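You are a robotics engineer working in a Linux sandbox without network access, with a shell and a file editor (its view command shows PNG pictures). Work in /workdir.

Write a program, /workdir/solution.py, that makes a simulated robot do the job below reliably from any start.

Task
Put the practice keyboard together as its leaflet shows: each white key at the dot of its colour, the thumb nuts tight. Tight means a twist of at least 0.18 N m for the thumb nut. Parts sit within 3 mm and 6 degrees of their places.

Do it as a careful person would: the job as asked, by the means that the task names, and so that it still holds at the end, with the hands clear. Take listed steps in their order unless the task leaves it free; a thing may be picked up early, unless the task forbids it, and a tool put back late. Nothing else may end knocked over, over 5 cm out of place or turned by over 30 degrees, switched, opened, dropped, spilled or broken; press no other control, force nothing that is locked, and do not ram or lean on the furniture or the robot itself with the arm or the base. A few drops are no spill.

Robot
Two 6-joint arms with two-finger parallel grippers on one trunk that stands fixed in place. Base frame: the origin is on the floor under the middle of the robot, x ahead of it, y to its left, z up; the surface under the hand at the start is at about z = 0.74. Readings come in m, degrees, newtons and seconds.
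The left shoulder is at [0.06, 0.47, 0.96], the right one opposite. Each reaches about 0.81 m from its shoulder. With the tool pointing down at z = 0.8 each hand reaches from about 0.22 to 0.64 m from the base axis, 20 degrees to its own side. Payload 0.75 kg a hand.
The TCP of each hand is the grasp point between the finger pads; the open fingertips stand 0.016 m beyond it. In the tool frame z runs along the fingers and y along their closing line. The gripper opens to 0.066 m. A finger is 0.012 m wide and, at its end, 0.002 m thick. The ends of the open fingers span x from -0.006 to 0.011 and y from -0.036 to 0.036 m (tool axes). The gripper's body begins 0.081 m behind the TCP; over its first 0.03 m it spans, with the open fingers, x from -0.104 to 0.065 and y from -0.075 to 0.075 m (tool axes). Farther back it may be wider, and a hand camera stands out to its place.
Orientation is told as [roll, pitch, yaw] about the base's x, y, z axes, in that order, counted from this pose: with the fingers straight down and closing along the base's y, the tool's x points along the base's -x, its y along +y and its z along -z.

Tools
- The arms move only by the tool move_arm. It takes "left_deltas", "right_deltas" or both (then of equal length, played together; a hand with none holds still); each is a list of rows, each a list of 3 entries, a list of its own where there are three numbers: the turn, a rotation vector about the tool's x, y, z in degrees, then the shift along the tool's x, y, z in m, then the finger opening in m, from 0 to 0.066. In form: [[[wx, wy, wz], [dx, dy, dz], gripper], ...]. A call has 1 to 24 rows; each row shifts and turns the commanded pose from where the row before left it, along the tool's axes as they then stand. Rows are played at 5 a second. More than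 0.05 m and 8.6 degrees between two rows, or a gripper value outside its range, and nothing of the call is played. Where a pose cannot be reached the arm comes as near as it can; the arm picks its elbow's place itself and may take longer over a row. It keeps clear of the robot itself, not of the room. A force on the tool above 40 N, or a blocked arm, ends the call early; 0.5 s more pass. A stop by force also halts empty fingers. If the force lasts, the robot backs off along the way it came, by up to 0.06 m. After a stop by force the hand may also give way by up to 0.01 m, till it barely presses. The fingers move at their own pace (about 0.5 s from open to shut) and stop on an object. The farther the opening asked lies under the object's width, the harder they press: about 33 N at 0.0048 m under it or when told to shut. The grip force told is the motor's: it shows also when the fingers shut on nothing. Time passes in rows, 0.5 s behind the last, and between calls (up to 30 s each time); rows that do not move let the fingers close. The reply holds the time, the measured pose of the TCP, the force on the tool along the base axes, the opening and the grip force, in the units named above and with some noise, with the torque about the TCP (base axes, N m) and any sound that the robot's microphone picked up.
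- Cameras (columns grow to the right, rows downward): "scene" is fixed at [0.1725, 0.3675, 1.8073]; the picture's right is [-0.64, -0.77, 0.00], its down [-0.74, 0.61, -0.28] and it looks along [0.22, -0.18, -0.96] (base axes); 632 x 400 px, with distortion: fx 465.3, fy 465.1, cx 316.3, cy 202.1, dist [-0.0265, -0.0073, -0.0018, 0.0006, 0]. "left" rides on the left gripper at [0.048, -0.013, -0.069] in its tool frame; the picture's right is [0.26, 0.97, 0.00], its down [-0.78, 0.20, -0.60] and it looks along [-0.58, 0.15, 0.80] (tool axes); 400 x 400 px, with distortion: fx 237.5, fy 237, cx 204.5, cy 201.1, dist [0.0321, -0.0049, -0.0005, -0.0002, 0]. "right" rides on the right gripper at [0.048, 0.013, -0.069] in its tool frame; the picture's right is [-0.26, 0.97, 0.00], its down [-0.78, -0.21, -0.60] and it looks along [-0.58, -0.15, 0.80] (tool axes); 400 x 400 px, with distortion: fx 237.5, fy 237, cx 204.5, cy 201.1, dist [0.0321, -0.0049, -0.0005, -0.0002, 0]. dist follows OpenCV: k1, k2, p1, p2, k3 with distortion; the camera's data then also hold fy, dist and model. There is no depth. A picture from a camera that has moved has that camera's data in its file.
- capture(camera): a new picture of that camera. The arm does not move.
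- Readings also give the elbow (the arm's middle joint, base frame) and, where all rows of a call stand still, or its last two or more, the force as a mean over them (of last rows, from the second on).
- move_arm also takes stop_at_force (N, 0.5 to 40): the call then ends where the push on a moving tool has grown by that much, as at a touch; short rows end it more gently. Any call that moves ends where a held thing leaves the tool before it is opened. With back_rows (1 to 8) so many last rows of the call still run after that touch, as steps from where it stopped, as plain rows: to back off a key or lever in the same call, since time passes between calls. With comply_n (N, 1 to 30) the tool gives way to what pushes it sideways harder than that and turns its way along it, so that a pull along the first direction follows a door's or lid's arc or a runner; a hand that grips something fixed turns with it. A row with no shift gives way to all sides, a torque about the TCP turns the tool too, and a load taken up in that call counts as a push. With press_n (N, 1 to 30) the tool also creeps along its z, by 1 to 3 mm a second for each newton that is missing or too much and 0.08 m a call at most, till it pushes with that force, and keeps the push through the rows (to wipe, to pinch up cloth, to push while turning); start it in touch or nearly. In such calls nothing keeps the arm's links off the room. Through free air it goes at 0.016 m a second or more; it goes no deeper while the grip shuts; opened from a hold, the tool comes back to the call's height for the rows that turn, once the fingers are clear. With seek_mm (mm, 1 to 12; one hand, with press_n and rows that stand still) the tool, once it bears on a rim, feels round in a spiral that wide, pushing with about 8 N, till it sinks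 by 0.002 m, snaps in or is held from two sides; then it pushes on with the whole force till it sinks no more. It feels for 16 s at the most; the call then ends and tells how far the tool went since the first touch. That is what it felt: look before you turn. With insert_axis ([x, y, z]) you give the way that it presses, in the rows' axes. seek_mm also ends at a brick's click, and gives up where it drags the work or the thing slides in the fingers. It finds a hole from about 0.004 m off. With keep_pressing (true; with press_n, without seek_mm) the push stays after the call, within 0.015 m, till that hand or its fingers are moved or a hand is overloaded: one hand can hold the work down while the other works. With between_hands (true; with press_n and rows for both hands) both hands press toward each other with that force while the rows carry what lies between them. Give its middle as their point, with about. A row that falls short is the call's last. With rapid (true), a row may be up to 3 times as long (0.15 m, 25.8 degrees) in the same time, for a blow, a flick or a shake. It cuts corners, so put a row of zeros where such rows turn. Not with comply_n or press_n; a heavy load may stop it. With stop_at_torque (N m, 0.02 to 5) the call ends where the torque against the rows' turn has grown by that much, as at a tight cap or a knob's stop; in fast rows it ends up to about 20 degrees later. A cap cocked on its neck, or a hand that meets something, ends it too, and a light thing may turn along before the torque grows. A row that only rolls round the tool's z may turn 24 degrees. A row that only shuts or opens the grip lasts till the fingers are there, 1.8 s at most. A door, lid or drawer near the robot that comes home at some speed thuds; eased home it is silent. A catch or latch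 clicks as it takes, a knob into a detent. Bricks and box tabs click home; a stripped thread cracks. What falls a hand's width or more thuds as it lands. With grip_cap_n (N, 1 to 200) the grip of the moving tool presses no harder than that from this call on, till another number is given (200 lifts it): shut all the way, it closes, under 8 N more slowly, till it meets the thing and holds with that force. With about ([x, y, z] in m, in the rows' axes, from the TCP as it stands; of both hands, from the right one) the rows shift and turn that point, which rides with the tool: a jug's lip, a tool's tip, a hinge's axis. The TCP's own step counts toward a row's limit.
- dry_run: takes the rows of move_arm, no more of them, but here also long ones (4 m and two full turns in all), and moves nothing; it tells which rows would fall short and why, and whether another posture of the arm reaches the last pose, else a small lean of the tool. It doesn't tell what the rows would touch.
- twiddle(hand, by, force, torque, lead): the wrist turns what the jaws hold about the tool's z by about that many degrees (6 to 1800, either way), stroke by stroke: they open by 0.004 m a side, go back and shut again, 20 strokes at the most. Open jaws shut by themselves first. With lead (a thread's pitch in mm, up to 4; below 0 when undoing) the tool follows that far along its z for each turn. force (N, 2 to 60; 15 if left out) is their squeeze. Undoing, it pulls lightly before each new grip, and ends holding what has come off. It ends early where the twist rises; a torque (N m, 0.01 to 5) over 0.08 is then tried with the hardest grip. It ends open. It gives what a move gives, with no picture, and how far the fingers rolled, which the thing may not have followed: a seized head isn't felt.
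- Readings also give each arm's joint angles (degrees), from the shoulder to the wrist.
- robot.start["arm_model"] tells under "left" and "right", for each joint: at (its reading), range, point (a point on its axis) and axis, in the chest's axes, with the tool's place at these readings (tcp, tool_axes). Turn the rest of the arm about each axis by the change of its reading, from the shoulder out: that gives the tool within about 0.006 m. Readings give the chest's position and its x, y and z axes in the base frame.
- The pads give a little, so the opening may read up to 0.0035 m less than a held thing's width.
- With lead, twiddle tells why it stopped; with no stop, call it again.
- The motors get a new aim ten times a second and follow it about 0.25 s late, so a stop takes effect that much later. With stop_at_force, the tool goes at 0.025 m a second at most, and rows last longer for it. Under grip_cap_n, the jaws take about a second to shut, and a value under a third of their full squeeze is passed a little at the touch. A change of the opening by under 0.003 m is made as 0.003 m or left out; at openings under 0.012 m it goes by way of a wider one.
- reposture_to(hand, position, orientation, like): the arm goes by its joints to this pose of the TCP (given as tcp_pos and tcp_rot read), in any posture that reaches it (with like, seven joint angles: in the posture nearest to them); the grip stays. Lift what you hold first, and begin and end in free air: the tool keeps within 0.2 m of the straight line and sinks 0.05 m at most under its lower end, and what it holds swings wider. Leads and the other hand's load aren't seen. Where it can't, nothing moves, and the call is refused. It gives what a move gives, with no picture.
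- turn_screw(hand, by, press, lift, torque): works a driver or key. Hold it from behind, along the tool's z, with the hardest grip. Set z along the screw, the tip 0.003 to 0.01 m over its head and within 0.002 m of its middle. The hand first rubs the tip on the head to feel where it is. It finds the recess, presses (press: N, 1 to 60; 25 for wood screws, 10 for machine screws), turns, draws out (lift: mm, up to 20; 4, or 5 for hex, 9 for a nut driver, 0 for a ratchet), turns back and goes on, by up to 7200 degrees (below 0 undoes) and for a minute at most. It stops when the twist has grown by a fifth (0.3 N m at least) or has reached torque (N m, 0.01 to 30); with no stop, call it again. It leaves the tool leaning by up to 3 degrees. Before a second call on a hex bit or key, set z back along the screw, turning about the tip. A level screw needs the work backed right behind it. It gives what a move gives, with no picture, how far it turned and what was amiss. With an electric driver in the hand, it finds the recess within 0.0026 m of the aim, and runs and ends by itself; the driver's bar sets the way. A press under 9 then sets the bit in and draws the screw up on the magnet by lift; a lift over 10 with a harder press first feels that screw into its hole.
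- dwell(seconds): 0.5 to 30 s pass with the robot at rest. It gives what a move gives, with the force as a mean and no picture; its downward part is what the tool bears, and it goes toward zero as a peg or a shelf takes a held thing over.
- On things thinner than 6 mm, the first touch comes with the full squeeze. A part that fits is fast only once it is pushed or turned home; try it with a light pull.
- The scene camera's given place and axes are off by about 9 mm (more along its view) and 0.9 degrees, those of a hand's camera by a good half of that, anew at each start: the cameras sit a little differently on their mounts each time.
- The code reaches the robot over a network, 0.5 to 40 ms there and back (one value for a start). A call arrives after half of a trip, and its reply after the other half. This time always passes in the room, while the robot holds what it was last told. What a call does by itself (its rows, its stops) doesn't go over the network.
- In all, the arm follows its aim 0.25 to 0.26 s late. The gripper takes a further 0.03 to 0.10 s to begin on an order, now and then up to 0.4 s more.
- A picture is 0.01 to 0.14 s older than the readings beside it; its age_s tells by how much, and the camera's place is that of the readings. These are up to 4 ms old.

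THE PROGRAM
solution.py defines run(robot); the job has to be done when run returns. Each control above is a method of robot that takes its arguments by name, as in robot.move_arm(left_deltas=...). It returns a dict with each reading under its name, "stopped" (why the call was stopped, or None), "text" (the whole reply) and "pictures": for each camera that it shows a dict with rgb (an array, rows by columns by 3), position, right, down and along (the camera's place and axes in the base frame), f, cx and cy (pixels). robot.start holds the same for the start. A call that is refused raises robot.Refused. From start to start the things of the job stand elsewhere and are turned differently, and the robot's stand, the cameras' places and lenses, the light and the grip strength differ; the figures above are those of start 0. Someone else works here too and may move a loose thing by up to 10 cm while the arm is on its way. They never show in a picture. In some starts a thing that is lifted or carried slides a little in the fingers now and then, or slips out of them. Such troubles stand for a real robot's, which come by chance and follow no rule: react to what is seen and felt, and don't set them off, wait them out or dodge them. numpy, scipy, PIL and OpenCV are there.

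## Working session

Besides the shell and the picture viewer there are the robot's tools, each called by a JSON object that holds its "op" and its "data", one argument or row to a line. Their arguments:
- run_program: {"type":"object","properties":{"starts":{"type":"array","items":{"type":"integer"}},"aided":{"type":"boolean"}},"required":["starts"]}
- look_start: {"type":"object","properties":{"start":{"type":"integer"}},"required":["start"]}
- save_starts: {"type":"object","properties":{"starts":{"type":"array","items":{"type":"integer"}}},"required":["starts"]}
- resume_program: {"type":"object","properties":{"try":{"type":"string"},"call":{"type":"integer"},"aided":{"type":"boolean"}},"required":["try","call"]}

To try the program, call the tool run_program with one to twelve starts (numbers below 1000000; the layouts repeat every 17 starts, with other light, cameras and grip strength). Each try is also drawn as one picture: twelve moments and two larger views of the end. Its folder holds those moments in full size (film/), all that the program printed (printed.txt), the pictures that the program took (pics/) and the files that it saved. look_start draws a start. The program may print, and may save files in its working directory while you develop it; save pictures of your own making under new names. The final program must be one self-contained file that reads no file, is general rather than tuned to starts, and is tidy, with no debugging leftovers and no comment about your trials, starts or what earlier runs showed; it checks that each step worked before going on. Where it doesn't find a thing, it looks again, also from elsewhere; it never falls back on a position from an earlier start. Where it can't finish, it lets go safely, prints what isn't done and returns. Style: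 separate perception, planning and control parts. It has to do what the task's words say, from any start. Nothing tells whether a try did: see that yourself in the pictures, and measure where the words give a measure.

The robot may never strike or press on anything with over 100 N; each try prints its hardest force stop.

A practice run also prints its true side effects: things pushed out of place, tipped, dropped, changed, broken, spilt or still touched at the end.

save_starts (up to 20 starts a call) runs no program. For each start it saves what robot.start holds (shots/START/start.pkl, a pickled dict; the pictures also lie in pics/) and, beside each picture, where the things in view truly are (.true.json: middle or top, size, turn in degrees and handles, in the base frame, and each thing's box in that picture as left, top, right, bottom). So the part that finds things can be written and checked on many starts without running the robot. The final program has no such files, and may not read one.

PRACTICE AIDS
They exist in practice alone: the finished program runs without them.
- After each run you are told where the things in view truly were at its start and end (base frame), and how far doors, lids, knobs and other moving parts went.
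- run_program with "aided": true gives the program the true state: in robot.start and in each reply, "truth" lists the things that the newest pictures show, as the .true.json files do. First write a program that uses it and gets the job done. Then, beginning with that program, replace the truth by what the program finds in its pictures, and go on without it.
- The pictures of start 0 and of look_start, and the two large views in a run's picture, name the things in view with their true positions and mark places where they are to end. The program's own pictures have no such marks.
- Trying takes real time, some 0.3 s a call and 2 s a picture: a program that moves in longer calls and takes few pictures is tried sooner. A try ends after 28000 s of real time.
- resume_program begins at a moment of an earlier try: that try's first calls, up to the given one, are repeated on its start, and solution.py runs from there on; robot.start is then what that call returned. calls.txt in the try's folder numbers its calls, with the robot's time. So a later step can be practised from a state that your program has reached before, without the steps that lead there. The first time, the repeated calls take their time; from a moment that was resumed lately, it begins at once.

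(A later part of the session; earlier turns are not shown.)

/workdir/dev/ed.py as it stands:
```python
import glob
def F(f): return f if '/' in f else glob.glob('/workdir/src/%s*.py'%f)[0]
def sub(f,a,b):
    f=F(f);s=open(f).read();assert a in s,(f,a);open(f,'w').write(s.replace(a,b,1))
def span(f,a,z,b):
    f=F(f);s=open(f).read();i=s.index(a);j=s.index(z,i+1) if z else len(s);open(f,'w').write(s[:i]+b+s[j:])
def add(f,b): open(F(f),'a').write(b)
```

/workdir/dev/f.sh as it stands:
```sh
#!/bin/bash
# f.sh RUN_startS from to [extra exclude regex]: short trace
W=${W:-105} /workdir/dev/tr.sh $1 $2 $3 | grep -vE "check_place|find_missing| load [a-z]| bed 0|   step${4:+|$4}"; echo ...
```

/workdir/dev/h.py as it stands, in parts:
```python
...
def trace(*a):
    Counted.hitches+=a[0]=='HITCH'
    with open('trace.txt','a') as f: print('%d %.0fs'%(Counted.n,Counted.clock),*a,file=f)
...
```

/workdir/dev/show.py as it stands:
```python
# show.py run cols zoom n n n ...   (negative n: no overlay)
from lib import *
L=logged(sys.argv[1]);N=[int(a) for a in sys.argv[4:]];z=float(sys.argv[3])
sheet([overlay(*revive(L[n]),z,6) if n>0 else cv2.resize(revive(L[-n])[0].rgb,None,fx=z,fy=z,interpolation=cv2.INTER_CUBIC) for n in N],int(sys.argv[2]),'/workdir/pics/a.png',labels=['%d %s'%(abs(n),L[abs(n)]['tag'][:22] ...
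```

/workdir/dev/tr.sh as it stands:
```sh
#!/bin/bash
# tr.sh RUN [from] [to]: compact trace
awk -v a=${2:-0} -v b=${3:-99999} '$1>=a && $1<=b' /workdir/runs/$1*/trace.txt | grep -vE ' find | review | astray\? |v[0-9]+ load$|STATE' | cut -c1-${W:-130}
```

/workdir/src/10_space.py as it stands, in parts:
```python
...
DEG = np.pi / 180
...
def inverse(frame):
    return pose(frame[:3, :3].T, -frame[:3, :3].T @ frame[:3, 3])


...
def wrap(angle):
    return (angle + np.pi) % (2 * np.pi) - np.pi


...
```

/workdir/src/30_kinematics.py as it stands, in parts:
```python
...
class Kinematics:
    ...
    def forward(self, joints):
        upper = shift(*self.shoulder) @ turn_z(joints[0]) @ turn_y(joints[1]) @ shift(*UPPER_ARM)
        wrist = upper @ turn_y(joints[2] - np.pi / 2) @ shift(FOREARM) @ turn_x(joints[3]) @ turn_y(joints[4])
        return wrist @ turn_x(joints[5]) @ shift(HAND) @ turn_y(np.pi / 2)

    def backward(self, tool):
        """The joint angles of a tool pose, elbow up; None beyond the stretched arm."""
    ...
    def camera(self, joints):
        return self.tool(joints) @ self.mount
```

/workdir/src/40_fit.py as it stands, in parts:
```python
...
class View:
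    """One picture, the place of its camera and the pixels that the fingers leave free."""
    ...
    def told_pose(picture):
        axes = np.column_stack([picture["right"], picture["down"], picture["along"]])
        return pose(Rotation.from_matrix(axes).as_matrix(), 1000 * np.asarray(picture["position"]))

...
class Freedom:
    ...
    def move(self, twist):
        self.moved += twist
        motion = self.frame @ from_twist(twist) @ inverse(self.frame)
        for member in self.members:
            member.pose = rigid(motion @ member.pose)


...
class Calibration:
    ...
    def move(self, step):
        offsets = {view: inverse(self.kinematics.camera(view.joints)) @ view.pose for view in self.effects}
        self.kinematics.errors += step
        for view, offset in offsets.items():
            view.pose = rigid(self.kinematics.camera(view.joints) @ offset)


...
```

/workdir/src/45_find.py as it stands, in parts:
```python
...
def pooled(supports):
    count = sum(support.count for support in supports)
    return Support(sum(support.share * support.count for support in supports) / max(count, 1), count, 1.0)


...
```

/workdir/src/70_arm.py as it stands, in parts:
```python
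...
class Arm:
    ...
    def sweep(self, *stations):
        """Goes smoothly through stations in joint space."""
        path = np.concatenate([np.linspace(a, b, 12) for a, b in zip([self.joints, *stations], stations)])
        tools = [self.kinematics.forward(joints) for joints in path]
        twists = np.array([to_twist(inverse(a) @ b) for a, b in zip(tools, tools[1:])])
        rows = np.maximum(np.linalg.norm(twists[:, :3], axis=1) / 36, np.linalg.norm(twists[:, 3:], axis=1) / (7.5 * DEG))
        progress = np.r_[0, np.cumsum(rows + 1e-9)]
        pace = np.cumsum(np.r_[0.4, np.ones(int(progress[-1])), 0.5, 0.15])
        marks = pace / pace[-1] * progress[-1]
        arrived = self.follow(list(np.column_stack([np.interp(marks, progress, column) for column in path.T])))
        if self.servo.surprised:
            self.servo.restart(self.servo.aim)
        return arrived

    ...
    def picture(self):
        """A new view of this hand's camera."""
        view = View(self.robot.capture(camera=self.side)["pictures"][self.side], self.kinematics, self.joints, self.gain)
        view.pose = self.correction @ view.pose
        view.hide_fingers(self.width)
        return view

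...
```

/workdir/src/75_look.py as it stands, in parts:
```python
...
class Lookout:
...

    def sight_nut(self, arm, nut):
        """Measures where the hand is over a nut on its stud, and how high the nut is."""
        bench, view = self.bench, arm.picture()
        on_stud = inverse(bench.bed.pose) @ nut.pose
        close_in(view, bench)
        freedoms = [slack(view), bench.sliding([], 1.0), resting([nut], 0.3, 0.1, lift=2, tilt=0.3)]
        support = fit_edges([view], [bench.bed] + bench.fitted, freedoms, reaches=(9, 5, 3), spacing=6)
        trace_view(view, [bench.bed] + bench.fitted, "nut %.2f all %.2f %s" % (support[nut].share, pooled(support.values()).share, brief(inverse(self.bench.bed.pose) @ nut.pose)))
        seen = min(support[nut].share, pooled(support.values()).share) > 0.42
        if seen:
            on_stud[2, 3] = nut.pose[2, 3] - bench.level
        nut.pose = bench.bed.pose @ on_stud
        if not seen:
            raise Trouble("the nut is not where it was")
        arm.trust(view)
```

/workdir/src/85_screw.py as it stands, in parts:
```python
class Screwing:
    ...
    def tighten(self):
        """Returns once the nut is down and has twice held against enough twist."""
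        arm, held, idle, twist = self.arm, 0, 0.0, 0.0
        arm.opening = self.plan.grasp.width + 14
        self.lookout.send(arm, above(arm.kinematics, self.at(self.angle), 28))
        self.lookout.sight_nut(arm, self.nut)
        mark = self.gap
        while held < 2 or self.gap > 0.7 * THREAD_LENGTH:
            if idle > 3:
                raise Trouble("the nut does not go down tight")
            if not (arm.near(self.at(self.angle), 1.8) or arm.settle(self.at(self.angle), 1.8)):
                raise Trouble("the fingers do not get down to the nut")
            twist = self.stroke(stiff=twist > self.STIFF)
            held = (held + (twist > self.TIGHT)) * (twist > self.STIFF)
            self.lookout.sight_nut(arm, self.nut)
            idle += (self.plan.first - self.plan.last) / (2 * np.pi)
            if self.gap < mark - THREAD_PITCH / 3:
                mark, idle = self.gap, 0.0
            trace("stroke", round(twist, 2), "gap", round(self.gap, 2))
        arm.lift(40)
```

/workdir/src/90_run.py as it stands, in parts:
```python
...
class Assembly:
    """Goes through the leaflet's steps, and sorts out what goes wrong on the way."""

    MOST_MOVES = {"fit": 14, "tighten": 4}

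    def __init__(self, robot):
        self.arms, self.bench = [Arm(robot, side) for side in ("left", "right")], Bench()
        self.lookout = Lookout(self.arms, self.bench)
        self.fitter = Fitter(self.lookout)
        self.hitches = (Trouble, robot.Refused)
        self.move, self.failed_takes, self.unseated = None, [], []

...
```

```bash
cd /workdir; cat src/55_grasp.py
```

```text
# ======================================================================
# Planning: grasps, and which hand takes a part where
# ======================================================================

# The tool's pose in the part's frame, the width between the pads, and what speaks against it in the air and at a seat.
Grasp = collections.namedtuple("Grasp", "tool width strain awkwardness")
# What speaks against each of some grasps for one arm, and at which of a part's like poses it is best made.
Access = collections.namedtuple("Access", "arm options costs places askew", defaults=[False])
# One arm takes a part, seen as lying at `start`, and brings it to `goal`, which is its seat if `final`.
Move = collections.namedtuple("Move", "cost arm part grasp start goal final")
# One arm turns a nut on its stud clockwise, from a first angle to a last.
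Stroke = collections.namedtuple("Stroke", "cost arm grasp first last")
LEANS, NUT_LEANS = (-30, -15, 0, 12, 24, 35), (0, 10, 18, 26, 35, 43, -18, -30, -42)
# Ways (roll, aside, up) to come at a lying part: square, rolled, and also off its middle where there is little room.
PICKS = ([(0, 0, 0)], [(roll, 0, 0) for roll in range(-42, 43, 7)], list(itertools.product(range(-26, 27, 13), (0, 3.5, -3.5), (0, 4))))
MEETING_POINT = (400, 0, 930)


def tool_at(x, tip, lean, turn):
    """The tool with its fingertips' lowest corner at height `tip`, its wrist leaning by `lean` degrees toward -x."""
    tip += 5 * abs(math.sin(lean * DEG))
    return shift(x, 0, tip) @ turn_y(-lean * DEG) @ turn_z(turn) @ FINGERS_DOWN @ shift(-PAD_MIDDLE, 0, -FINGER[0, 0])


def nut_grasps():
    return [Grasp(shift(z=9.5) @ turn_y(-lean * DEG) @ turn_z(np.pi) @ FINGERS_DOWN @ shift(-PAD_MIDDLE, 0, -9),
                  26, 0.0, abs(lean) / 20 + (lean < 0)) for lean in NUT_LEANS]


def upright_grasps(name):
    """Those are cheap that lie near the part's middle and let the camera see a hole."""
    shape = SHAPES[name]
    holes = ((shape.low + shape.high) / 2)[shape.material == MATERIAL["hole"], 0]
    places, width, tip = {"sharp": ((15, 36, 99, 145), 12.5, 9), "cheek": ((70, 88, 108, 130, 140, 161), 24.8, 25),
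                          "rail": ((30, 55, 75, 111, 147, 167, 192), 23.8, 4)}.get(name, ((68, 84, 136, 148, 193), 13, 8))
    found = []
    for x, lean, side in itertools.product(places, LEANS, (1, -1)):
        ahead = side * (holes[name == "cheek":] - x) * math.cos(lean * DEG)
        awkwardness = 3 * (not ((ahead > 12) & (ahead < 44)).any()) + (side * lean - 20) ** 2 / 2500
        # A cheek that is pushed down far from its stud cocks on it.
        awkwardness += (name == "cheek") * max(0.0, abs(x - holes[1]) - 16) / 3
        found.append(Grasp(tool_at(x, tip, lean, np.pi * (side > 0)), width, ((x - shape.middle[0]) / 60) ** 2, awkwardness))
    return found


def toppled_grasps(name, quarters):
    shape = SHAPES[name]
    rest, body = lying(shape, quarters), shape.high[0] - shape.low[0]
    width = body[2] if quarters % 2 else 13 if name in NOTES else body[1]
    tip = apply(rest, (0, 0, body[2] / 2))[2] - 3.5
    return [Grasp(inverse(rest) @ tool_at(shape.middle[0] + x, tip, lean, turn), width, ((x - 12) / 40) ** 2 + abs(lean) / 40, 0.0)
            for x, lean, turn in itertools.product((-15, 10, 35, 60), (-25, 0, 25), (0, np.pi))]


@functools.lru_cache(maxsize=None)
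def grasps(name, quarters=0):
    """The ways to hold a part from above, when it is rolled about its length by so many quarter turns."""
    if name == "nut":
        return nut_grasps()
    return toppled_grasps(name, quarters) if quarters else upright_grasps(name)


def symmetries(name):
    """The turns that leave a part as it was."""
    if name == "nut":
        return [turn_z(angle * DEG) for angle in range(0, 360, 15)]
    return [np.eye(4)] + [end_for_end(SHAPES[name])] * (name == "rail")


def stretch(kinematics, tool, rise):
    """What speaks against a tool pose near the end of an arm's reach; infinite where it can't work there."""
    joints = kinematics.joints(tool, 2.5)
    if joints is None or kinematics.joints(backed_off(tool, rise), 0.5) is None:
        return np.inf
    # The robot keeps the hand off its trunk by its own readings.
    if tool[0, 3] < 380 and TRUNK.gaps(apply(kinematics.forward(joints), hand_points(44)[0])).min() < 12:
        return np.inf
    span = np.linalg.norm(wrist_of(tool) - kinematics.shoulder)
    return (max(0.0, span - 540) / 22) ** 2 + span / 1000


def access(arm, options, places, things=(), floor=None, gap=3, rise=45.0):
    """An arm's access to a part, given its like poses with a penalty for each, and the things around it."""
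    costs = np.zeros((len(places), len(options)))
    for (row, (place, penalty)), (column, grasp) in itertools.product(enumerate(places), enumerate(options)):
        cost = penalty + arm.mishaps[id(grasp)] / 2 + stretch(arm.kinematics, place @ grasp.tool, rise)
        if cost < np.inf:
            clear = hand_room(place @ grasp.tool, grasp.width + 2 * gap, things, floor)
            cost += np.inf if clear < -0.5 else max(0.0, 3 - clear) / 3
        costs[row, column] = cost
    return Access(arm, options, costs.min(0), [places[row][0] for row in costs.argmin(0)])


def resting_access(arm, bench, part, place, twists=PICKS[0]):
    """Access to a part that lies at a place, with the hand rolled, set aside and raised in one of some ways."""
    middle, quarters = shift(*part.shape.middle), quarter_turns(place)
    side_up = middle @ turn_x(-quarters * np.pi / 2)
    places = [(place @ turn @ side_up @ turn_x(roll * DEG) @ shift(0, aside, up) @ inverse(side_up), abs(roll) / 10 + (abs(aside) + up) / 2)
              for turn in symmetries(part.name)[:1 if quarters else None] for roll, aside, up in twists]
    askew = twists is not PICKS[0]
    return access(arm, grasps(part.name, quarters), places, bench.apart_from(part), bench.floor, 3 + askew)._replace(askew=askew)


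def picking_accesses(arms, bench, parts):
    """The arms' accesses to those of some loose parts that they can take, askew only if need be; the easiest first."""
    for twists in PICKS[:1 if parts and parts[0].kind == "nut" else None]:
        found = [(part, resting_access(arm, bench, part, part.pose, twists)) for part in parts for arm in arms]
        found = [(part, start) for part, start in found if start.costs.min() < np.inf]
        if found:
            return sorted(found, key=lambda entry: (entry[1].costs + [grasp.strain for grasp in entry[1].options]).min())
    return []


def seat_access(arm, bench, step):
    """Fingers have to stay above the white keys, so a part may have to be let go a little over its seat."""
    drop = {"cheek": 5.5, "rail": 0.0, "nut": THREAD_LENGTH}.get(step.name, 11.5)
    rise = step.pins[0][2] - step.seat[2, 3] - drop + 15
    places = [(bench.bed.pose @ shift(z=drop) @ step.seat @ turn, 0) for turn in symmetries(step.name)]
    things = [thing for thing in bench.things if thing.name != step.name or thing in bench.fitted]
    return access(arm, grasps(step.name, 0), places, things, None, 2, rise)


def best_move(part, start, goal, final=False):
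    """The cheapest grasp that suits two accesses of one arm."""
    costs = start.costs + goal.costs + [grasp.strain + final * grasp.awkwardness for grasp in start.options]
    best = costs.argmin()
    return Move(costs[best], start.arm, part, start.options[best], start.places[best], goal.places[best], final)


def cheapest(options):
    return min((option for option in options if option.cost < np.inf), key=lambda option: option.cost, default=None)


def free_places(bench, part, arms):
    """Yields poses on the mat at which a part would lie clear of everything else, first those near all these arms."""
    along = unit(bench.mat[1] - bench.mat[0])
    grid = box_skin([*zip(bench.mat.min(0), bench.mat.max(0)), (bench.level, bench.level)], 10)
    distance = np.max([np.linalg.norm((grid - arm.kinematics.shoulder)[:, :2], axis=1) for arm in arms], 0)
    grid, distance = grid[distance < 750], distance[distance < 750]
    middle = part.shape.middle * (1, 1, 0)
    outline = box_skin([*part.shape.bounds.T[:2], (4, 4)], 14) - middle
    options = []
    for angle in math.atan2(along[1], along[0]) + np.arange(1 if part.kind == "nut" else 8) * np.pi / 4:
        points = grid[:, None] + apply(turn_z(angle), outline)
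        clear = bench.inside_mat(points).min(1) + (4 if part.upright else -12)
        for thing in bench.apart_from(part):
            beyond = np.abs(apply(inverse(thing.pose), points) - thing.shape.middle) - thing.shape.size / 2
            clear = np.minimum(clear, np.linalg.norm(np.maximum(beyond, 0), axis=2).min(1))
        costs = np.maximum(distance, 500) / 30 - np.minimum(clear, 30) / 8
        options += [(costs[k], shift(*grid[k]) @ turn_z(angle)) for k in np.flatnonzero(clear > 11)]
    frames = np.array([frame for _, frame in sorted(options, key=lambda option: option[0])])
    for _ in range(120):
        if len(frames):
            yield frames[0] @ shift(*-middle)
            frames = frames[np.abs((frames - frames[0])[:, :2] * (99, 99, 0, 1)).max((1, 2)) > 25]


def best_of_first(moves, count):
    return cheapest(itertools.islice((move for move in moves if move.cost < np.inf), count))


def setting_down(bench, part, start):
    """The move that lays a part down at any free place; None if there is none."""
    rest = lying(part.shape, quarter_turns(FINGERS_DOWN @ inverse(start.options[0].tool)))
    goals = (access(start.arm, start.options, [(place @ turn @ rest, 0) for turn in symmetries(part.name)], bench.apart_from(part), bench.floor)
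             for place in free_places(bench, part, [start.arm]))
    return best_of_first((best_move(part, start, goal) for goal in goals), 4)


def unloading_move(arm, bench):
    """The move that gets rid of what a hand holds: to a free place, or else back to where it came from."""
    taken = arm.errand
    return setting_down(bench, arm.held, Access(arm, [taken.grasp], np.zeros(1), [taken.start])) or taken._replace(goal=taken.start)


def relays(bench, part, start, seats):
    """Yields moves that lay a part down where one of the arms can take it on to its seat. A nut may stand on the rail."""
    ledges = [thing.pose @ shift(x, 0, RAIL_HEIGHT) for thing in bench.fitted if thing.kind == "rail" for x in (90, 132)]
    for place in itertools.chain(ledges, free_places(bench, part, [seat.arm for seat in seats])):
        rests = {seat.arm: resting_access(seat.arm, bench, part, place) for seat in seats}
        move = best_move(part, start, rests[start.arm])
        onward = min(best_move(part, rests[seat.arm], seat, True).cost for seat in seats)
        yield move._replace(cost=move.cost + onward + 1 + (place[2, 3] - bench.level) / 40)


def fitting_move(arms, bench, step, parts):
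    """The move that brings one of some parts to the step's seat, or else to a place from which one can. None if there is none."""
    seats = [seat_access(arm, bench, step) for arm in arms]
    starts = picking_accesses(arms, bench, [part for part in parts if part.upright])
    moves = [best_move(part, start, seats[arms.index(start.arm)], True) for part, start in starts if not start.askew]
    if starts and all(move.cost > 5 for move in moves) and min(seat.costs.min() for seat in seats) < np.inf:
        moves += filter(None, [best_of_first(relays(bench, *starts[0], seats), 8)])
    return cheapest(moves)


def hands_apart(one, other):
    """The least distance between two hands that hold one part, with their fingers a little open."""
    points = [apply(grasp.tool, hand_points(round(grasp.width + 20))[0]) for grasp in (one, other)]
    return KDTree(points[0]).query(points[1])[0].min()


def offers(part, start):
    """Moves that hold a part out to the other hand, the best first. A toppled part is rolled half way to its next side."""
    now, side, moves = quarter_turns(part.pose), np.sign(start.arm.kinematics.shoulder[1]), []
    for facing in [np.pi * (now * side < 0)] if now else [np.pi / 2, -np.pi / 2]:
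        meeting = shift(*MEETING_POINT) @ turn_z(facing) @ turn_x((now - np.sign(now) / 2) * np.pi / 2) @ shift(*-part.shape.middle)
        costs = start.costs + access(start.arm, start.options, [(meeting, 0)]).costs
        moves += [Move(cost + grasp.strain - side * wrist_of(meeting @ grasp.tool)[1] / 40, start.arm, part, grasp, place, meeting, False)
                  for cost, grasp, place in zip(costs, start.options, start.places) if cost < np.inf]
    return sorted(moves, key=lambda move: move.cost)


def passing_moves(arms, bench, step, parts):
    """Two moves by which a part goes from hand to hand, to be rolled toward upright or to come within reach; or None."""
    seat_cost = {arm: seat_access(arm, bench, step).costs.min() for arm in arms}
    for part, start in picking_accesses(arms, bench, parts):
        taker, now = arms[start.arm is arms[0]], quarter_turns(part.pose)
        side = np.sign(taker.kinematics.shoulder[1])
        for offer in offers(part, start)[:4] if now or seat_cost[taker] < seat_cost[start.arm] else ():
            options = [grasp for grasp in grasps(part.name, now - int(np.sign(now)))
                       if side * wrist_of(offer.goal @ grasp.tool)[1] > 110 and hands_apart(offer.grasp, grasp) > 24]
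            onward = options and setting_down(bench, part, access(taker, options, [(offer.goal, 0)]))
            if onward:
                return offer, onward
    return None


def tumbles(arm, bench, nut):
    """Yields moves that take an overturned nut, best by its rim, and set it down up to a quarter turn nearer to upright."""
    axis, others, knurl = nut.pose[:3, 2], bench.apart_from(nut), (0, 0, 8.7)
    bearings = math.atan2(axis[1], axis[0]) + np.arange(0, 360, 15) * DEG
    places = [place @ turn_z(angle * DEG) for place in itertools.islice(free_places(bench, nut, [arm]), 0, 12, 3) for angle in range(0, 360, 45)]
    for lean in NUT_LEANS:
        tools = [shift(*apply(nut.pose, knurl)) @ turn_z(bearing) @ tool_at(0, -3.8, lean, np.pi) for bearing in bearings]
        options = [Grasp(inverse(nut.pose) @ tool, 26, 8 * abs(tool[:3, 1] @ axis), 0.0) for tool in tools]
        start = access(arm, options, [(nut.pose, 0)], others, bench.floor)
        costs = start.costs + [grasp.strain for grasp in options]
        for index in np.argsort(costs)[:2] if costs.min() < np.inf else ():
            held = [Part("nut", tool_at(0, 0, new_lean, np.pi) @ inverse(options[index].tool)) for new_lean in NUT_LEANS]
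            goals = [(place @ shift(*-part.middle[:2], 0.5 - part.lowest) @ part.pose, math.acos(0.999 * part.pose[2, 2]) / (6 * DEG))
                     for place in places for part in sorted(held, key=lambda part: -part.pose[2, 2])[:3]]
            only = start._replace(options=[options[index]], costs=start.costs[[index]])
            yield best_move(nut, only, access(arm, only.options, goals, others, bench.floor))


def clearing_move(arms, bench, wanted, within):
    """The move that takes away the nearest other loose part within a distance of some wanted ones; None if there is none."""
    gaps = {part: room(apply(part.pose, part.shape.edge_point[::8]), wanted) for part in bench.loose if part.name != wanted[0].name}
    for other in sorted((part for part in gaps if gaps[part] < within), key=gaps.get):
        moves = [setting_down(bench, part, start) for part, start in picking_accesses(arms, bench, [other])]
        if any(moves):
            return cheapest(filter(None, moves))
    return None


def pushes(part):
    """Yields ways to push a part: a level frame at the spot that is pushed, and the poses that the part goes through."""
    length = part.shape.size[0]
    for angle, most in itertools.product(np.arange(0, 360, 30 if part.kind == "nut" else 180) * DEG, (1, 0.65)):
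        facing, shares = turn_z(heading(part.pose) + angle), np.linspace(0, most, 4)
        along = (facing if part.kind == "nut" else part.pose @ turn_z(angle))[:3, 0]
        end, pivot = part.middle - length / 2 * along, shift(*part.middle + 0.4 * length * along)
        yield shift(*end) @ facing, [shift(*45 * share * facing[:3, 0]) @ part.pose for share in shares]
        for side in (1, -1) * (part.kind != "nut"):
            yield (shift(*end + 18 * along) @ facing @ turn_z(side * np.pi / 2) @ shift(-12),
                   [pivot @ turn_z(-side * share * 65 / length) @ inverse(pivot) @ part.pose for share in shares])


def shoves(arms, bench, part):
    """Yields moves that push a part with the shut fingers; those are cheap that leave it where it is easily taken."""
    others = bench.apart_from(part)
    for spot, stages in pushes(part):
        pushed = Part(part.name, stages[-1])
        if buried(pushed, others) > buried(part, others) or bench.inside_mat(pushed.middle) < min(10, bench.inside_mat(part.middle)):
            continue
        options = [Grasp(inverse(part.pose) @ spot @ turn_x(roll * DEG) @ tool_at(-14, -4, lean, turn), 0, abs(roll) / 20 + (lean < 0), 0.0)
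                   for roll, lean, turn in itertools.product((0, 16, -16), (-34, -24, -12, 0, 14, 32), (0, np.pi))]
        moves = []
        for arm in arms:
            first, *later = [access(arm, options, [(stage, 0)], others, bench.floor, 0) for stage in stages]
            moves.append(best_move(part, first, later[-1]._replace(costs=sum(stage.costs for stage in later))))
        if move := cheapest(moves):
            ease = min(resting_access(arm, bench, part, pushed.pose, PICKS[1][::2]).costs.min() for arm in arms)
            yield move._replace(cost=move.cost + 2 * min(ease, 8) - unit(part.middle - bench.bed.middle) @ spot[:3, 0])


def shoving_move(arms, bench, parts):
    return cheapest(move for part in parts for move in shoves(arms, bench, part))


def next_moves(arms, bench, step):
    """What to do next for a step: one move and None, or two moves with a change of hands between them.

    What lies on the step's seat or on top of other things is taken first.
    """
    parts, seated = bench.named(step.name), Part(step.name, bench.bed.pose @ step.seat)
    move = clearing_move(arms, bench, [seated], 3)
    for choice in filter(None, ([part for part in parts if bench.perched(part)], parts)):
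        if not move:
            move = fitting_move(arms, bench, step, choice)
            if step.name == "nut":
                move = move or cheapest(move for nut in choice if not nut.upright for arm in arms for move in tumbles(arm, bench, nut))
            elif (not move or move.cost > 12) and (passing := passing_moves(arms, bench, step, choice)):
                return passing
    return move or clearing_move(arms, bench, [seated] + parts, 16), None


def strokes(arm, bench, step, grasp):
    """Yields the strokes of up to half a turn that an arm can give a nut on its stud with one grasp."""
    things, run = [thing for thing in bench.things if thing.kind != "nut"], []
    for angle in np.arange(552, 0, -8) * DEG:
        tool = bench.bed.pose @ step.seat @ turn_z(angle) @ grasp.tool
        joints, cost = arm.kinematics.joints(tool), stretch(arm.kinematics, tool, 28)
        if cost == np.inf or hand_room(tool, grasp.width + 14, things) < 0 or joints[4] < 22 * DEG:
            run = []
            continue
        run = (run[-23:] if run and np.abs(joints - run[-1][1]).max() < 20 * DEG else []) + [(angle, joints, cost)]
        if len(run) > 5:
            yield Stroke(60 / len(run) + np.mean([entry[2] for entry in run]) / 2 + grasp.awkwardness, arm, grasp, run[0][0], angle)


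def best_stroke(arms, bench, step):
    return cheapest(stroke for arm in arms for grasp in grasps("nut", 0) for stroke in strokes(arm, bench, step, grasp))
```

```bash
cd /workdir; sed -n 1,60p src/40_fit.py; sed -n 1,200p src/30_kinematics.py | grep -v '^$' | tail -45
```

```text
# ======================================================================
# Perception: fitting known shapes to the edges in a picture
# ======================================================================

TINT_MEAN = np.array([look[:3] for look in LOOKS.values()])
TINT_SPREAD = np.array([look[3:] for look in LOOKS.values()])


def tint(rgb):
    """Log brightness, red over green and blue over green."""
    logs = np.log(rgb + np.float32(8))
    red, green, blue = logs[..., 0], logs[..., 1], logs[..., 2]
    return np.stack([(red + green + blue) / 3, red - green, blue - green], -1)


def expected_tint(material, shade):
    """The mean and the spread of a material's tint; shade runs from 0 (facing up) to 1 (facing sideways)."""
    shade = shade[..., None] * (1, 0, 0)
    darker = np.where(material == MATERIAL["walnut"], 0.25, 0.7)[..., None]
    return TINT_MEAN[material] - darker * shade, TINT_SPREAD[material] + 0.15 * shade


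def tint_misfit(tints, material, shade):
    """How far tints are from a material's, in squared spreads. Glare and over-exposure wash a colour out."""
    mean, spread = (np.float32(value) for value in expected_tint(material, shade))
    excess = tints[..., :1] - mean[..., :1]
    chroma = tints[..., 1:] - mean[..., 1:] * np.exp(-np.maximum(excess, 0))
    return (excess[..., 0] / spread[..., 0]) ** 2 + ((chroma / spread[..., 1:]) ** 2).sum(-1)


class View:
    """One picture, the place of its camera and the pixels that the fingers leave free."""

    def __init__(self, picture, kinematics, joints, gain):
        self.rgb, self.gain = np.ascontiguousarray(picture["rgb"], np.uint8), gain
        self.kinematics, self.joints = kinematics, joints
        self.focal = np.array([picture["f"], picture.get("fy", picture["f"])], float)
        self.centre = np.array([picture["cx"], picture["cy"]], float)
        self.distortion = np.array(picture.get("dist", np.zeros(5)), float)
        self.pose = kinematics.camera(joints)
        self.free = np.ones(self.rgb.shape[:2], np.uint8)

    @staticmethod
    def told_pose(picture):
        axes = np.column_stack([picture["right"], picture["down"], picture["along"]])
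        return pose(Rotation.from_matrix(axes).as_matrix(), 1000 * np.asarray(picture["position"]))

    def project(self, points):
        local = apply(inverse(self.pose), points)
        depth = np.maximum(local[..., 2], 1e-3 + np.hypot(local[..., 0], local[..., 1]) / 6)
        x, y = local[..., 0] / depth, local[..., 1] / depth
        k1, k2, p1, p2, _ = self.distortion
        r2 = np.minimum(x * x + y * y, 2.0)
        gain = 1 + k1 * r2 + k2 * r2 * r2
        bent = [x * gain + 2 * p1 * x * y + p2 * (r2 + 2 * x * x), y * gain + p1 * (r2 + 2 * y * y) + 2 * p2 * x * y]
        return np.stack(bent, -1) * self.focal + self.centre

    def rays(self, pixels):
        flat = (np.asarray(pixels, float).reshape(-1, 1, 2) - self.centre) / self.focal
        flat = cv2.undistortPoints(flat, np.eye(3), self.distortion)[:, 0]
        self.signs = np.ones(6)
        self.signs[[0, 3, 5]] = np.sign(real("axis")[0, 2])
        self.limits = real("range") * DEG
        self.limits[4, 0] = self.LEAST_WRIST_BEND
        self.errors = np.zeros(len(self.ERROR_SPREAD))
        self.told_mount = np.eye(4)
    def forward(self, joints):
        upper = shift(*self.shoulder) @ turn_z(joints[0]) @ turn_y(joints[1]) @ shift(*UPPER_ARM)
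        wrist = upper @ turn_y(joints[2] - np.pi / 2) @ shift(FOREARM) @ turn_x(joints[3]) @ turn_y(joints[4])
        return wrist @ turn_x(joints[5]) @ shift(HAND) @ turn_y(np.pi / 2)
    def backward(self, tool):
        """The joint angles of a tool pose, elbow up; None beyond the stretched arm."""
        wrist = wrist_of(tool) - self.shoulder
        span, upper = math.hypot(*wrist), math.hypot(*UPPER_ARM)
        if not 50 < span < upper + FOREARM:
            return None
        waist, rise = math.atan2(wrist[1], wrist[0]), math.asin(wrist[2] / span)
        at_shoulder = math.acos((upper ** 2 + span ** 2 - FOREARM ** 2) / (2 * upper * span))
        slope = math.acos((FOREARM ** 2 + span ** 2 - upper ** 2) / (2 * FOREARM * span)) - rise
        shoulder = math.atan2(UPPER_ARM[2], UPPER_ARM[0]) - rise - at_shoulder
        rest = (turn_z(waist) @ turn_y(slope)).T @ tool @ turn_y(-np.pi / 2)
        return np.array([waist, shoulder, slope - shoulder + np.pi / 2, math.atan2(rest[1, 0], -rest[2, 0]),
                         math.acos(min(1.0, rest[0, 0])), math.atan2(rest[0, 1], rest[0, 2])])
    def _misreading(self, joints):
        slope = joints[1] + joints[2] - np.pi / 2
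        hand = 0.1 * math.cos(slope + joints[4])
        forearm = 0.45 * math.cos(slope) + hand
        sag = self.errors[6:9] * (0.8 * math.sin(joints[1] + 0.2) + forearm - 1, forearm - 0.3, hand)
        return (self.errors[:6] + (0, sag[0], sag[1], 0, sag[2], 0)) * DEG
    def tool(self, joints):
        """Where the tool truly is at these joint readings."""
        return self.forward(joints + self._misreading(joints))
    def joints(self, tool, margin=0.0):
        """The joint readings that truly give this tool pose, or None. The margin is in degrees."""
        joints = self.backward(tool)
        if joints is None:
            return None
        joints = joints - self._misreading(joints - self._misreading(joints))
        room = np.minimum(joints - self.limits[:, 0], self.limits[:, 1] - joints) / DEG
        return joints if (room > np.array([2, 1.2, 18, 2, 2, 1.5]) + margin * np.array([1, 1, 2, 1, 1, 1])).all() else None
    @property
    def mount(self):
        return self.told_mount @ from_twist(self.errors[9:] * (1, 1, 1, DEG, DEG, DEG))
    def camera(self, joints):
        return self.tool(joints) @ self.mount
```

```bash
cd /workdir/dev; python3 - <<'E'
from ed import *
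sub('70','''        view = View(self.robot.capture(camera=self.side)["pictures"][self.side], self.kinematics, self.joints, self.gain)
''','''        picture = self.robot.capture(camera=self.side)["pictures"][self.side]
        told = View.told_pose(picture) @ inverse(self.kinematics.told_mount)
        crept = np.linalg.norm((told - self.kinematics.forward(self.joints))[:3, 3])
        if crept > 0.8 and (joints := self.kinematics.backward(told)) is not None:
            trace("CREPT", round(crept, 1), (wrap(joints - self.joints) / DEG).round(1))
            self.joints = self.joints + wrap(joints - self.joints)
        view = View(picture, self.kinematics, self.joints, self.gain)
''')
sub('70','''        """A new view of this hand's camera."""''','''        """A new view of this hand's camera. The picture also tells if the arm has crept on since its last move."""''')
sub('70','''        rows = np.maximum(np.linalg.norm(twists[:, :3], axis=1) / 36, np.linalg.norm(twists[:, 3:], axis=1) / (7.5 * DEG))
''','''        rows = np.max([np.linalg.norm(twists[:, :3], axis=1) / 36, np.linalg.norm(twists[:, 3:], axis=1) / (7.5 * DEG),
                       np.abs(np.diff(path[:, 2])) / (10 * DEG)], 0)
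''')
sub('75','''        seen = min(support[nut].share, pooled(support.values()).share) > 0.42
''','''        seen = pooled(support.values()).share > 0.42 and support[nut].share > (0.15 if felt else 0.33)
''')
sub('75','''    def sight_nut(self, arm, nut):
        """Measures where the hand is over a nut on its stud, and how high the nut is."""''','''    def sight_nut(self, arm, nut, felt=False):
        """Measures where the hand is over a nut on its stud, and how high the nut is.

        Glare can hide most of a nut's outline, so less of it will do when the fingers have just felt the nut.
        """''')
sub('85','''            self.lookout.sight_nut(arm, self.nut)
            idle''','''            self.lookout.sight_nut(arm, self.nut, felt=True)
            idle''')
sub('90','"tighten": 4}','"tighten": 8}')
E
cd ..; W=150 dev/f.sh 035_start222 620 790 "find |review" | head -90
```

```text
620 1097s v207 part cheek 0.85
624 1103s gripped 24.1 [ 0.4 -0.4  0.5] 31.9
629 1111s INJECT cheek 0.54 (406.0 15.7 943.2 | 174.5 18.9 125.7)
631 1114s HITCH fit the left arm did not get through
634 1119s v210 check_bed True (425.0 98.4 749.8 | 0.0 -0.0 -0.0)
641 1134s STEP cheek cheek right False False 3.4 (109.0 0.0 41.6 | 180.0 15.0 0.0)
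644 1151s v214 part cheek 0.83
649 1158s gripped 24.1 [-1.9 -0.9 -0.9] 31.7
660 1173s STEP cheek cheek left True False 1.5 (118.9 0.0 38.4 | 180.0 -35.0 -0.0)
663 1182s v218 part cheek 0.85
668 1189s gripped 24.1 [-0.1 -1.   1. ] 32.0
676 1204s   holes [[-0.1, -1.9, 5.0], [-0.1, -1.5, 59.5]] [-0.5, -1.3, 2.7]
680 1214s   holes [[1.7, -1.3, 1.8], [1.9, -1.9, 48.6]] [0.7, -1.8, 5.9]
682 1215s   holes [[-1.0, -0.4, 5.0], [-1.0, -0.7, 58.4]] [-2.7, 1.2, -4.5]
686 1225s   holes [[2.5, -1.4, 1.8], [2.7, -1.0, 49.1]] [3.7, -3.0, 3.8]
688 1227s   holes [[-1.0, 0.0, 5.1], [-1.0, -0.2, 59.9]] [-5.8, 6.2, -0.9]
692 1236s   holes [[1.9, -0.3, 1.3], [2.1, 0.2, 49.9]] [0.8, -1.6, 6.2]
694 1238s   holes [[-1.5, 0.3, 4.7], [-1.5, 0.2, 59.1]] [-5.6, 6.1, -1.3]
698 1248s   holes [[1.9, -0.2, 1.1], [2.1, 0.3, 50.2]] [2.3, -0.5, 3.5]
700 1249s   holes [[-1.1, 0.1, 4.3], [-1.1, -0.3, 58.8]] [-5.9, 5.1, -1.5]
704 1259s   holes [[1.3, -1.4, -0.2], [1.4, -0.5, 49.7]] [3.5, -3.1, 3.6]
709 1273s v243 check_bed True (423.0 100.9 749.8 | -0.0 -0.0 -0.2)
725 1302s STEP cheek cheek left True False 1.0 (123.9 0.0 40.1 | 180.0 -12.0 -0.0)
727 1309s v248 part cheek 0.81
731 1315s gripped 24.1 [ 0.8 -0.4 -0.1] 32.0
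738 1322s   holes [[0.9, 0.8, 6.6], [0.9, 1.4, 60.1]] [0.8, -0.8, 1.9]
742 1332s   holes [[1.5, -0.6, 1.8], [1.5, -1.1, 53.1]] [1.5, -0.7, 6.1]
744 1333s   holes [[-0.6, 0.3, 4.7], [-0.6, 0.2, 59.1]] [-7.8, 5.5, -1.5]
748 1343s   holes [[1.3, -0.5, 1.0], [1.3, -0.8, 53.2]] [1.6, -0.1, 5.5]
750 1345s   holes [[0.4, 0.2, 7.0], [0.4, 0.1, 60.6]] [-1.8, 1.1, -5.2]
754 1355s   holes [[1.3, -0.8, 0.5], [1.3, -0.7, 52.2]] [1.9, -2.0, 3.1]
756 1356s   holes [[-0.2, 0.7, 5.6], [-0.2, 0.7, 59.2]] [-6.0, 5.9, -2.6]
760 1366s   holes [[0.7, -1.1, 0.3], [0.7, -1.5, 52.7]] [0.3, 0.1, 1.2]
762 1368s   holes [[-0.6, 0.7, 5.1], [-0.6, 0.4, 58.8]] [1.0, -0.9, -7.1]
766 1377s   holes [[1.5, -0.8, 0.5], [1.5, -0.7, 52.9]] [1.8, -1.6, 3.8]
771 1390s v273 check_bed True (423.9 101.1 749.8 | -0.0 -0.0 -0.3)
787 1422s STEP cheek cheek left True False 1.9 (164.0 0.0 40.0 | 180.0 0.0 180.0)
789 1427s v278 part cheek 0.84
...
```

```bash
cd /workdir; awk '$1>=736 && $1<=756' runs/035_start222/trace.txt | cut -c1-170; W=170 dev/f.sh 035_start222 790 1120 "find |review" | cut -c1-120 | grep -v "check_bed\|part cheek\|gripped"; cd dev; python3 show.py 035_start222 3 1.4 251 252 -252 253 254 -254
```

```text
736 1320s load cheek 0.9 (-0.2 -0.2 -0.5 | 0.0 0.2 0.0) 24.1
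736 1320s v251 load
736 1320s v252 bed 0.63 all 0.74 607 load 0.83 [ 1.6 -0.9  2.8 -0.8  0.1 -0.2]
738 1322s load cheek 0.9 (-0.0 -0.1 -0.1 | -0.0 0.1 0.2) 24.1
738 1322s v253 load
738 1322s v254 bed 0.78 all 0.78 538 load 0.84 [ 2.  -0.3  2.5 -0.5 -0.2 -0.3]
738 1322s   holes [[0.9, 0.8, 6.6], [0.9, 1.4, 60.1]] [0.8, -0.8, 1.9]
739 1326s     step [-2.4  1.1 -9.2] 1.0 [-2.6, 1.5, 15.6]
740 1329s     step [-1.5  0.8 -8.9] 1.7 [-0.6, 0.3, 8.0]
742 1332s load cheek 0.93 (-0.3 0.3 0.9 | -0.1 0.6 -0.0) 24.1
742 1332s v255 load
742 1332s v256 bed 0.49 all 0.71 596 load 0.84 [ 1.5 -0.5  2.1 -0.6 -0.3 -0.3]
742 1332s   holes [[1.5, -0.6, 1.8], [1.5, -1.1, 53.1]] [1.5, -0.7, 6.1]
744 1333s load cheek 0.94 (-0.0 0.1 0.3 | -0.1 -0.2 0.1) 24.1
744 1333s v257 load
744 1333s v258 bed 0.78 all 0.78 570 load 0.85 [ 1.1 -0.4  2.2 -0.5 -0.2 -0.3]
744 1333s   holes [[-0.6, 0.3, 4.7], [-0.6, 0.2, 59.1]] [-7.8, 5.5, -1.5]
745 1337s     step [-2.5  0.6 -7.7] 1.4 [-1.2, 0.8, 18.1]
746 1340s     step [-1.3 -0.  -7.7] 2.0999999999999996 [3.1, -0.9, 2.6]
748 1343s load cheek 0.93 (-0.1 -0.0 0.1 | -0.1 0.1 0.0) 24.1
748 1343s v259 load
748 1343s v260 bed 0.48 all 0.71 604 load 0.83 [ 0.9 -0.7  2.  -0.7 -0.3 -0.2]
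748 1343s   holes [[1.3, -0.5, 1.0], [1.3, -0.8, 53.2]] [1.6, -0.1, 5.5]
750 1345s load cheek 0.93 (0.0 -0.1 0.2 | -0.1 0.2 0.1) 24.1
750 1345s v261 load
750 1345s v262 bed 0.79 all 0.78 573 load 0.85 [ 0.8 -0.5  1.8 -0.6 -0.3 -0.3]
750 1345s   holes [[0.4, 0.2, 7.0], [0.4, 0.1, 60.6]] [-1.8, 1.1, -5.2]
751 1349s     step [-2.2  1.3 -7.6] 1.9 [-0.8, -0.7, 16.8]
752 1352s     step [-1.7  0.9 -7.6] 2.5999999999999996 [0.4, -0.9, 2.8]
754 1355s load cheek 0.94 (-0.2 0.0 0.2 | -0.1 0.5 0.0) 24.1
754 1355s v263 load
754 1355s v264 bed 0.51 all 0.71 583 load 0.84 [ 0.7 -0.7  1.9 -0.7 -0.4 -0.4]
754 1355s   holes [[1.3, -0.8, 0.5], [1.3, -0.7, 52.2]] [1.9, -2.0, 3.1]
756 1356s load cheek 0.94 (-0.1 -0.1 -0.0 | -0.3 0.0 -0.0) 24.1
756 1356s v265 load
756 1356s v266 bed 0.79 all 0.79 571 load 0.87 [ 0.7 -0.6  2.2 -0.5 -0.3 -0.3]
756 1356s   holes [[-0.2, 0.7, 5.6], [-0.2, 0.7, 59.2]] [-6.0, 5.9, -2.6]
800 1440s   holes [[-1.0, 0.3, 5.6], [-1.0, 0.1, 59.5]] [0.9, -1.4, 1.8]
802 1444s   holes [[0.1, -0.0, -8.3], [0.1, -0.7, 45.7]] [-0.1, -1.0, 1.9]
809 1457s   holes [[-0.4, -0.9, -64.1], [-0.3, 0.3, -9.6]] [-5.2, 2.5, 1.0]
810 1458s release 4.5 [1.  0.4 1.1]
817 1466s seated [[0.84, 0.85]] 0.84 (0.1 -0.4 -0.7 | 0.1 0.1 -0.3)
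817 1466s v289 seated
817 1466s STEP cheek cheek right False True -2.7 (118.0 -11.5 18.0 | 90.0 0.0 180.0)
834 1500s v295 offer 0.71 (2.0 -3.6 -1.9 | -0.3 -0.6 0.5)
848 1525s STEP cheek cheek left False False 4.8 (67.0 0.0 40.0 | 180.0 0.0 -0.0)
866 1555s STEP cheek cheek left True False 2.7 (118.9 0.0 38.4 | 180.0 -35.0 -0.0)
880 1579s   holes [[0.1, -1.1, 6.9], [0.1, -2.7, 61.0]] [-0.5, 0.7, 2.5]
884 1589s   holes [[0.8, -0.8, 2.0], [0.9, -1.0, 54.6]] [0.2, 1.4, 0.5]
886 1590s   holes [[-1.1, 0.8, 3.2], [-1.1, 1.3, 57.7]] [-7.6, 11.0, -1.0]
890 1600s   holes [[1.2, -1.2, 1.9], [1.2, -1.8, 53.7]] [4.0, -8.6, 4.2]
892 1601s   holes [[-0.3, -0.9, 7.0], [-0.3, -1.2, 61.4]] [-0.2, 0.1, -5.5]
896 1611s   holes [[1.4, -1.4, 2.2], [1.5, -1.3, 53.2]] [-0.4, -2.2, 3.5]
898 1612s   holes [[-1.0, 0.8, 3.5], [-1.0, 1.1, 57.1]] [-6.4, 10.6, -1.4]
902 1622s   holes [[1.1, -1.0, 2.2], [1.1, -0.9, 54.5]] [0.2, -1.9, 1.8]
904 1623s   holes [[0.3, 0.4, 4.7], [0.3, 0.9, 59.2]] [-6.0, 11.7, -1.8]
908 1633s   holes [[0.1, -1.7, 1.9], [0.2, -1.4, 52.1]] [3.0, -4.7, 2.4]
929 1675s STEP cheek cheek left True False 3.0 (121.2 0.0 39.5 | 180.0 -24.0 -0.0)
942 1696s   holes [[-0.9, 0.5, 6.1], [-0.9, 0.8, 59.7]] [-0.2, -2.3, 3.9]
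946 1706s   holes [[1.1, -0.7, 4.1], [1.2, -0.4, 53.8]] [-5.6, 8.0, 0.5]
948 1707s   holes [[0.6, 1.1, 7.1], [0.6, 1.3, 60.9]] [-10.0, 15.0, -1.9]
952 1717s   holes [[0.3, -1.1, 3.9], [0.4, -0.5, 55.4]] [7.3, -7.9, 4.2]
954 1718s   holes [[-0.3, 0.6, 6.5], [-0.3, 0.7, 61.0]] [-10.8, 14.3, -2.3]
958 1728s   holes [[0.2, -1.5, 4.4], [0.3, -0.9, 56.5]] [2.1, -4.5, 4.5]
960 1730s   holes [[-0.2, 0.6, 5.5], [-0.2, 0.5, 59.0]] [-10.5, 13.6, -2.5]
964 1739s   holes [[0.5, -1.3, 4.4], [0.5, -1.2, 56.5]] [-1.5, 2.2, 1.6]
966 1741s   holes [[0.7, 0.3, 7.0], [0.7, 0.7, 61.7]] [-10.7, 13.8, -1.9]
970 1750s   holes [[-0.1, -1.2, 4.8], [-0.1, -0.4, 56.7]] [-4.3, 5.6, 0.6]
990 1791s STEP cheek cheek left True False 3.5 (118.9 0.0 38.4 | 180.0 -35.0 -0.0)
1003 1813s   holes [[0.1, 0.1, 5.6], [0.1, -0.7, 59.4]] [-0.2, 0.7, 2.2]
1007 1823s   holes [[1.6, -0.4, 2.3], [1.6, -0.7, 54.2]] [-1.5, 1.5, 2.3]
1009 1824s   holes [[-0.1, 0.6, 5.4], [-0.1, 0.4, 59.1]] [-4.4, 7.0, -3.0]
1013 1834s   holes [[1.6, -1.0, 2.5], [1.6, -1.4, 53.3]] [1.5, -3.3, 1.3]
1015 1835s   holes [[0.3, 0.6, 4.8], [0.3, 0.8, 58.9]] [-8.0, 12.5, -0.9]
1019 1845s   holes [[0.8, -1.1, 2.2], [0.8, -1.2, 53.8]] [5.1, -7.9, 2.7]
1021 1846s   holes [[-0.4, 0.5, 4.6], [-0.4, 0.6, 58.6]] [-7.6, 11.7, -1.2]
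1025 1856s   holes [[0.9, -1.0, 2.4], [0.9, -0.8, 53.9]] [3.5, -8.3, 6.7]
1027 1858s   holes [[0.0, 0.3, 4.8], [0.0, 0.6, 59.1]] [-7.8, 11.1, -0.9]
1031 1867s   holes [[0.9, -1.6, 2.3], [1.0, -1.7, 52.9]] [6.4, -10.2, 3.0]
1051 1908s STEP cheek cheek left True False 3.9 (154.9 0.0 41.9 | 180.0 35.0 180.0)
1054 1920s HITCH fit the cheek is not where it was
1063 1938s STEP cheek cheek left True False 4.3 (121.2 0.0 39.5 | 180.0 -24.0 -0.0)
1077 1962s   holes [[-0.2, 0.1, 8.0], [-0.2, 0.2, 62.3]] [1.4, -1.7, 2.2]
1080 1969s   holes [[4.1, -0.2, -5.5], [4.6, -0.4, 38.2]] [4.1, -6.2, -1.5]
1082 1971s   holes [[3.0, 0.9, 2.4], [3.0, 1.6, 55.2]] [-10.3, 13.3, -2.7]
1085 1978s   holes [[3.4, 0.1, -7.1], [3.5, -0.3, 45.6]] [13.3, -14.6, 0.6]
1092 1993s   holes [[4.5, 1.6, -62.8], [4.5, -0.1, -9.9]] [-5.3, 11.1, -1.6]
1095 2001s   holes [[4.5, 1.1, -61.3], [4.5, 0.3, -8.4]] [-4.5, 10.0, 1.1]
1098 2008s   holes [[-1.7, 0.4, -62.7], [-1.7, -0.3, -11.3]] [2.7, -2.7, 3.1]
1099 2010s release 2.5 [ 0.8 -0.3  0.3]
1106 2018s seated [[0.76, 1.44]] 0.76 (1.0 0.4 -1.3 | -0.8 0.4 0.1)
1106 2018s v415 seated
1106 2018s STEP rail rail left True False 1.8 (158.2 0.0 18.5 | 180.0 -24.0 -0.0)
1108 2025s v417 part rail 0.75
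1120 2042s   holes [[0.2, 0.4, 7.2], [-0.3, 0.3, 10.7]] [2.0, -0.6, 2.7]
...
```

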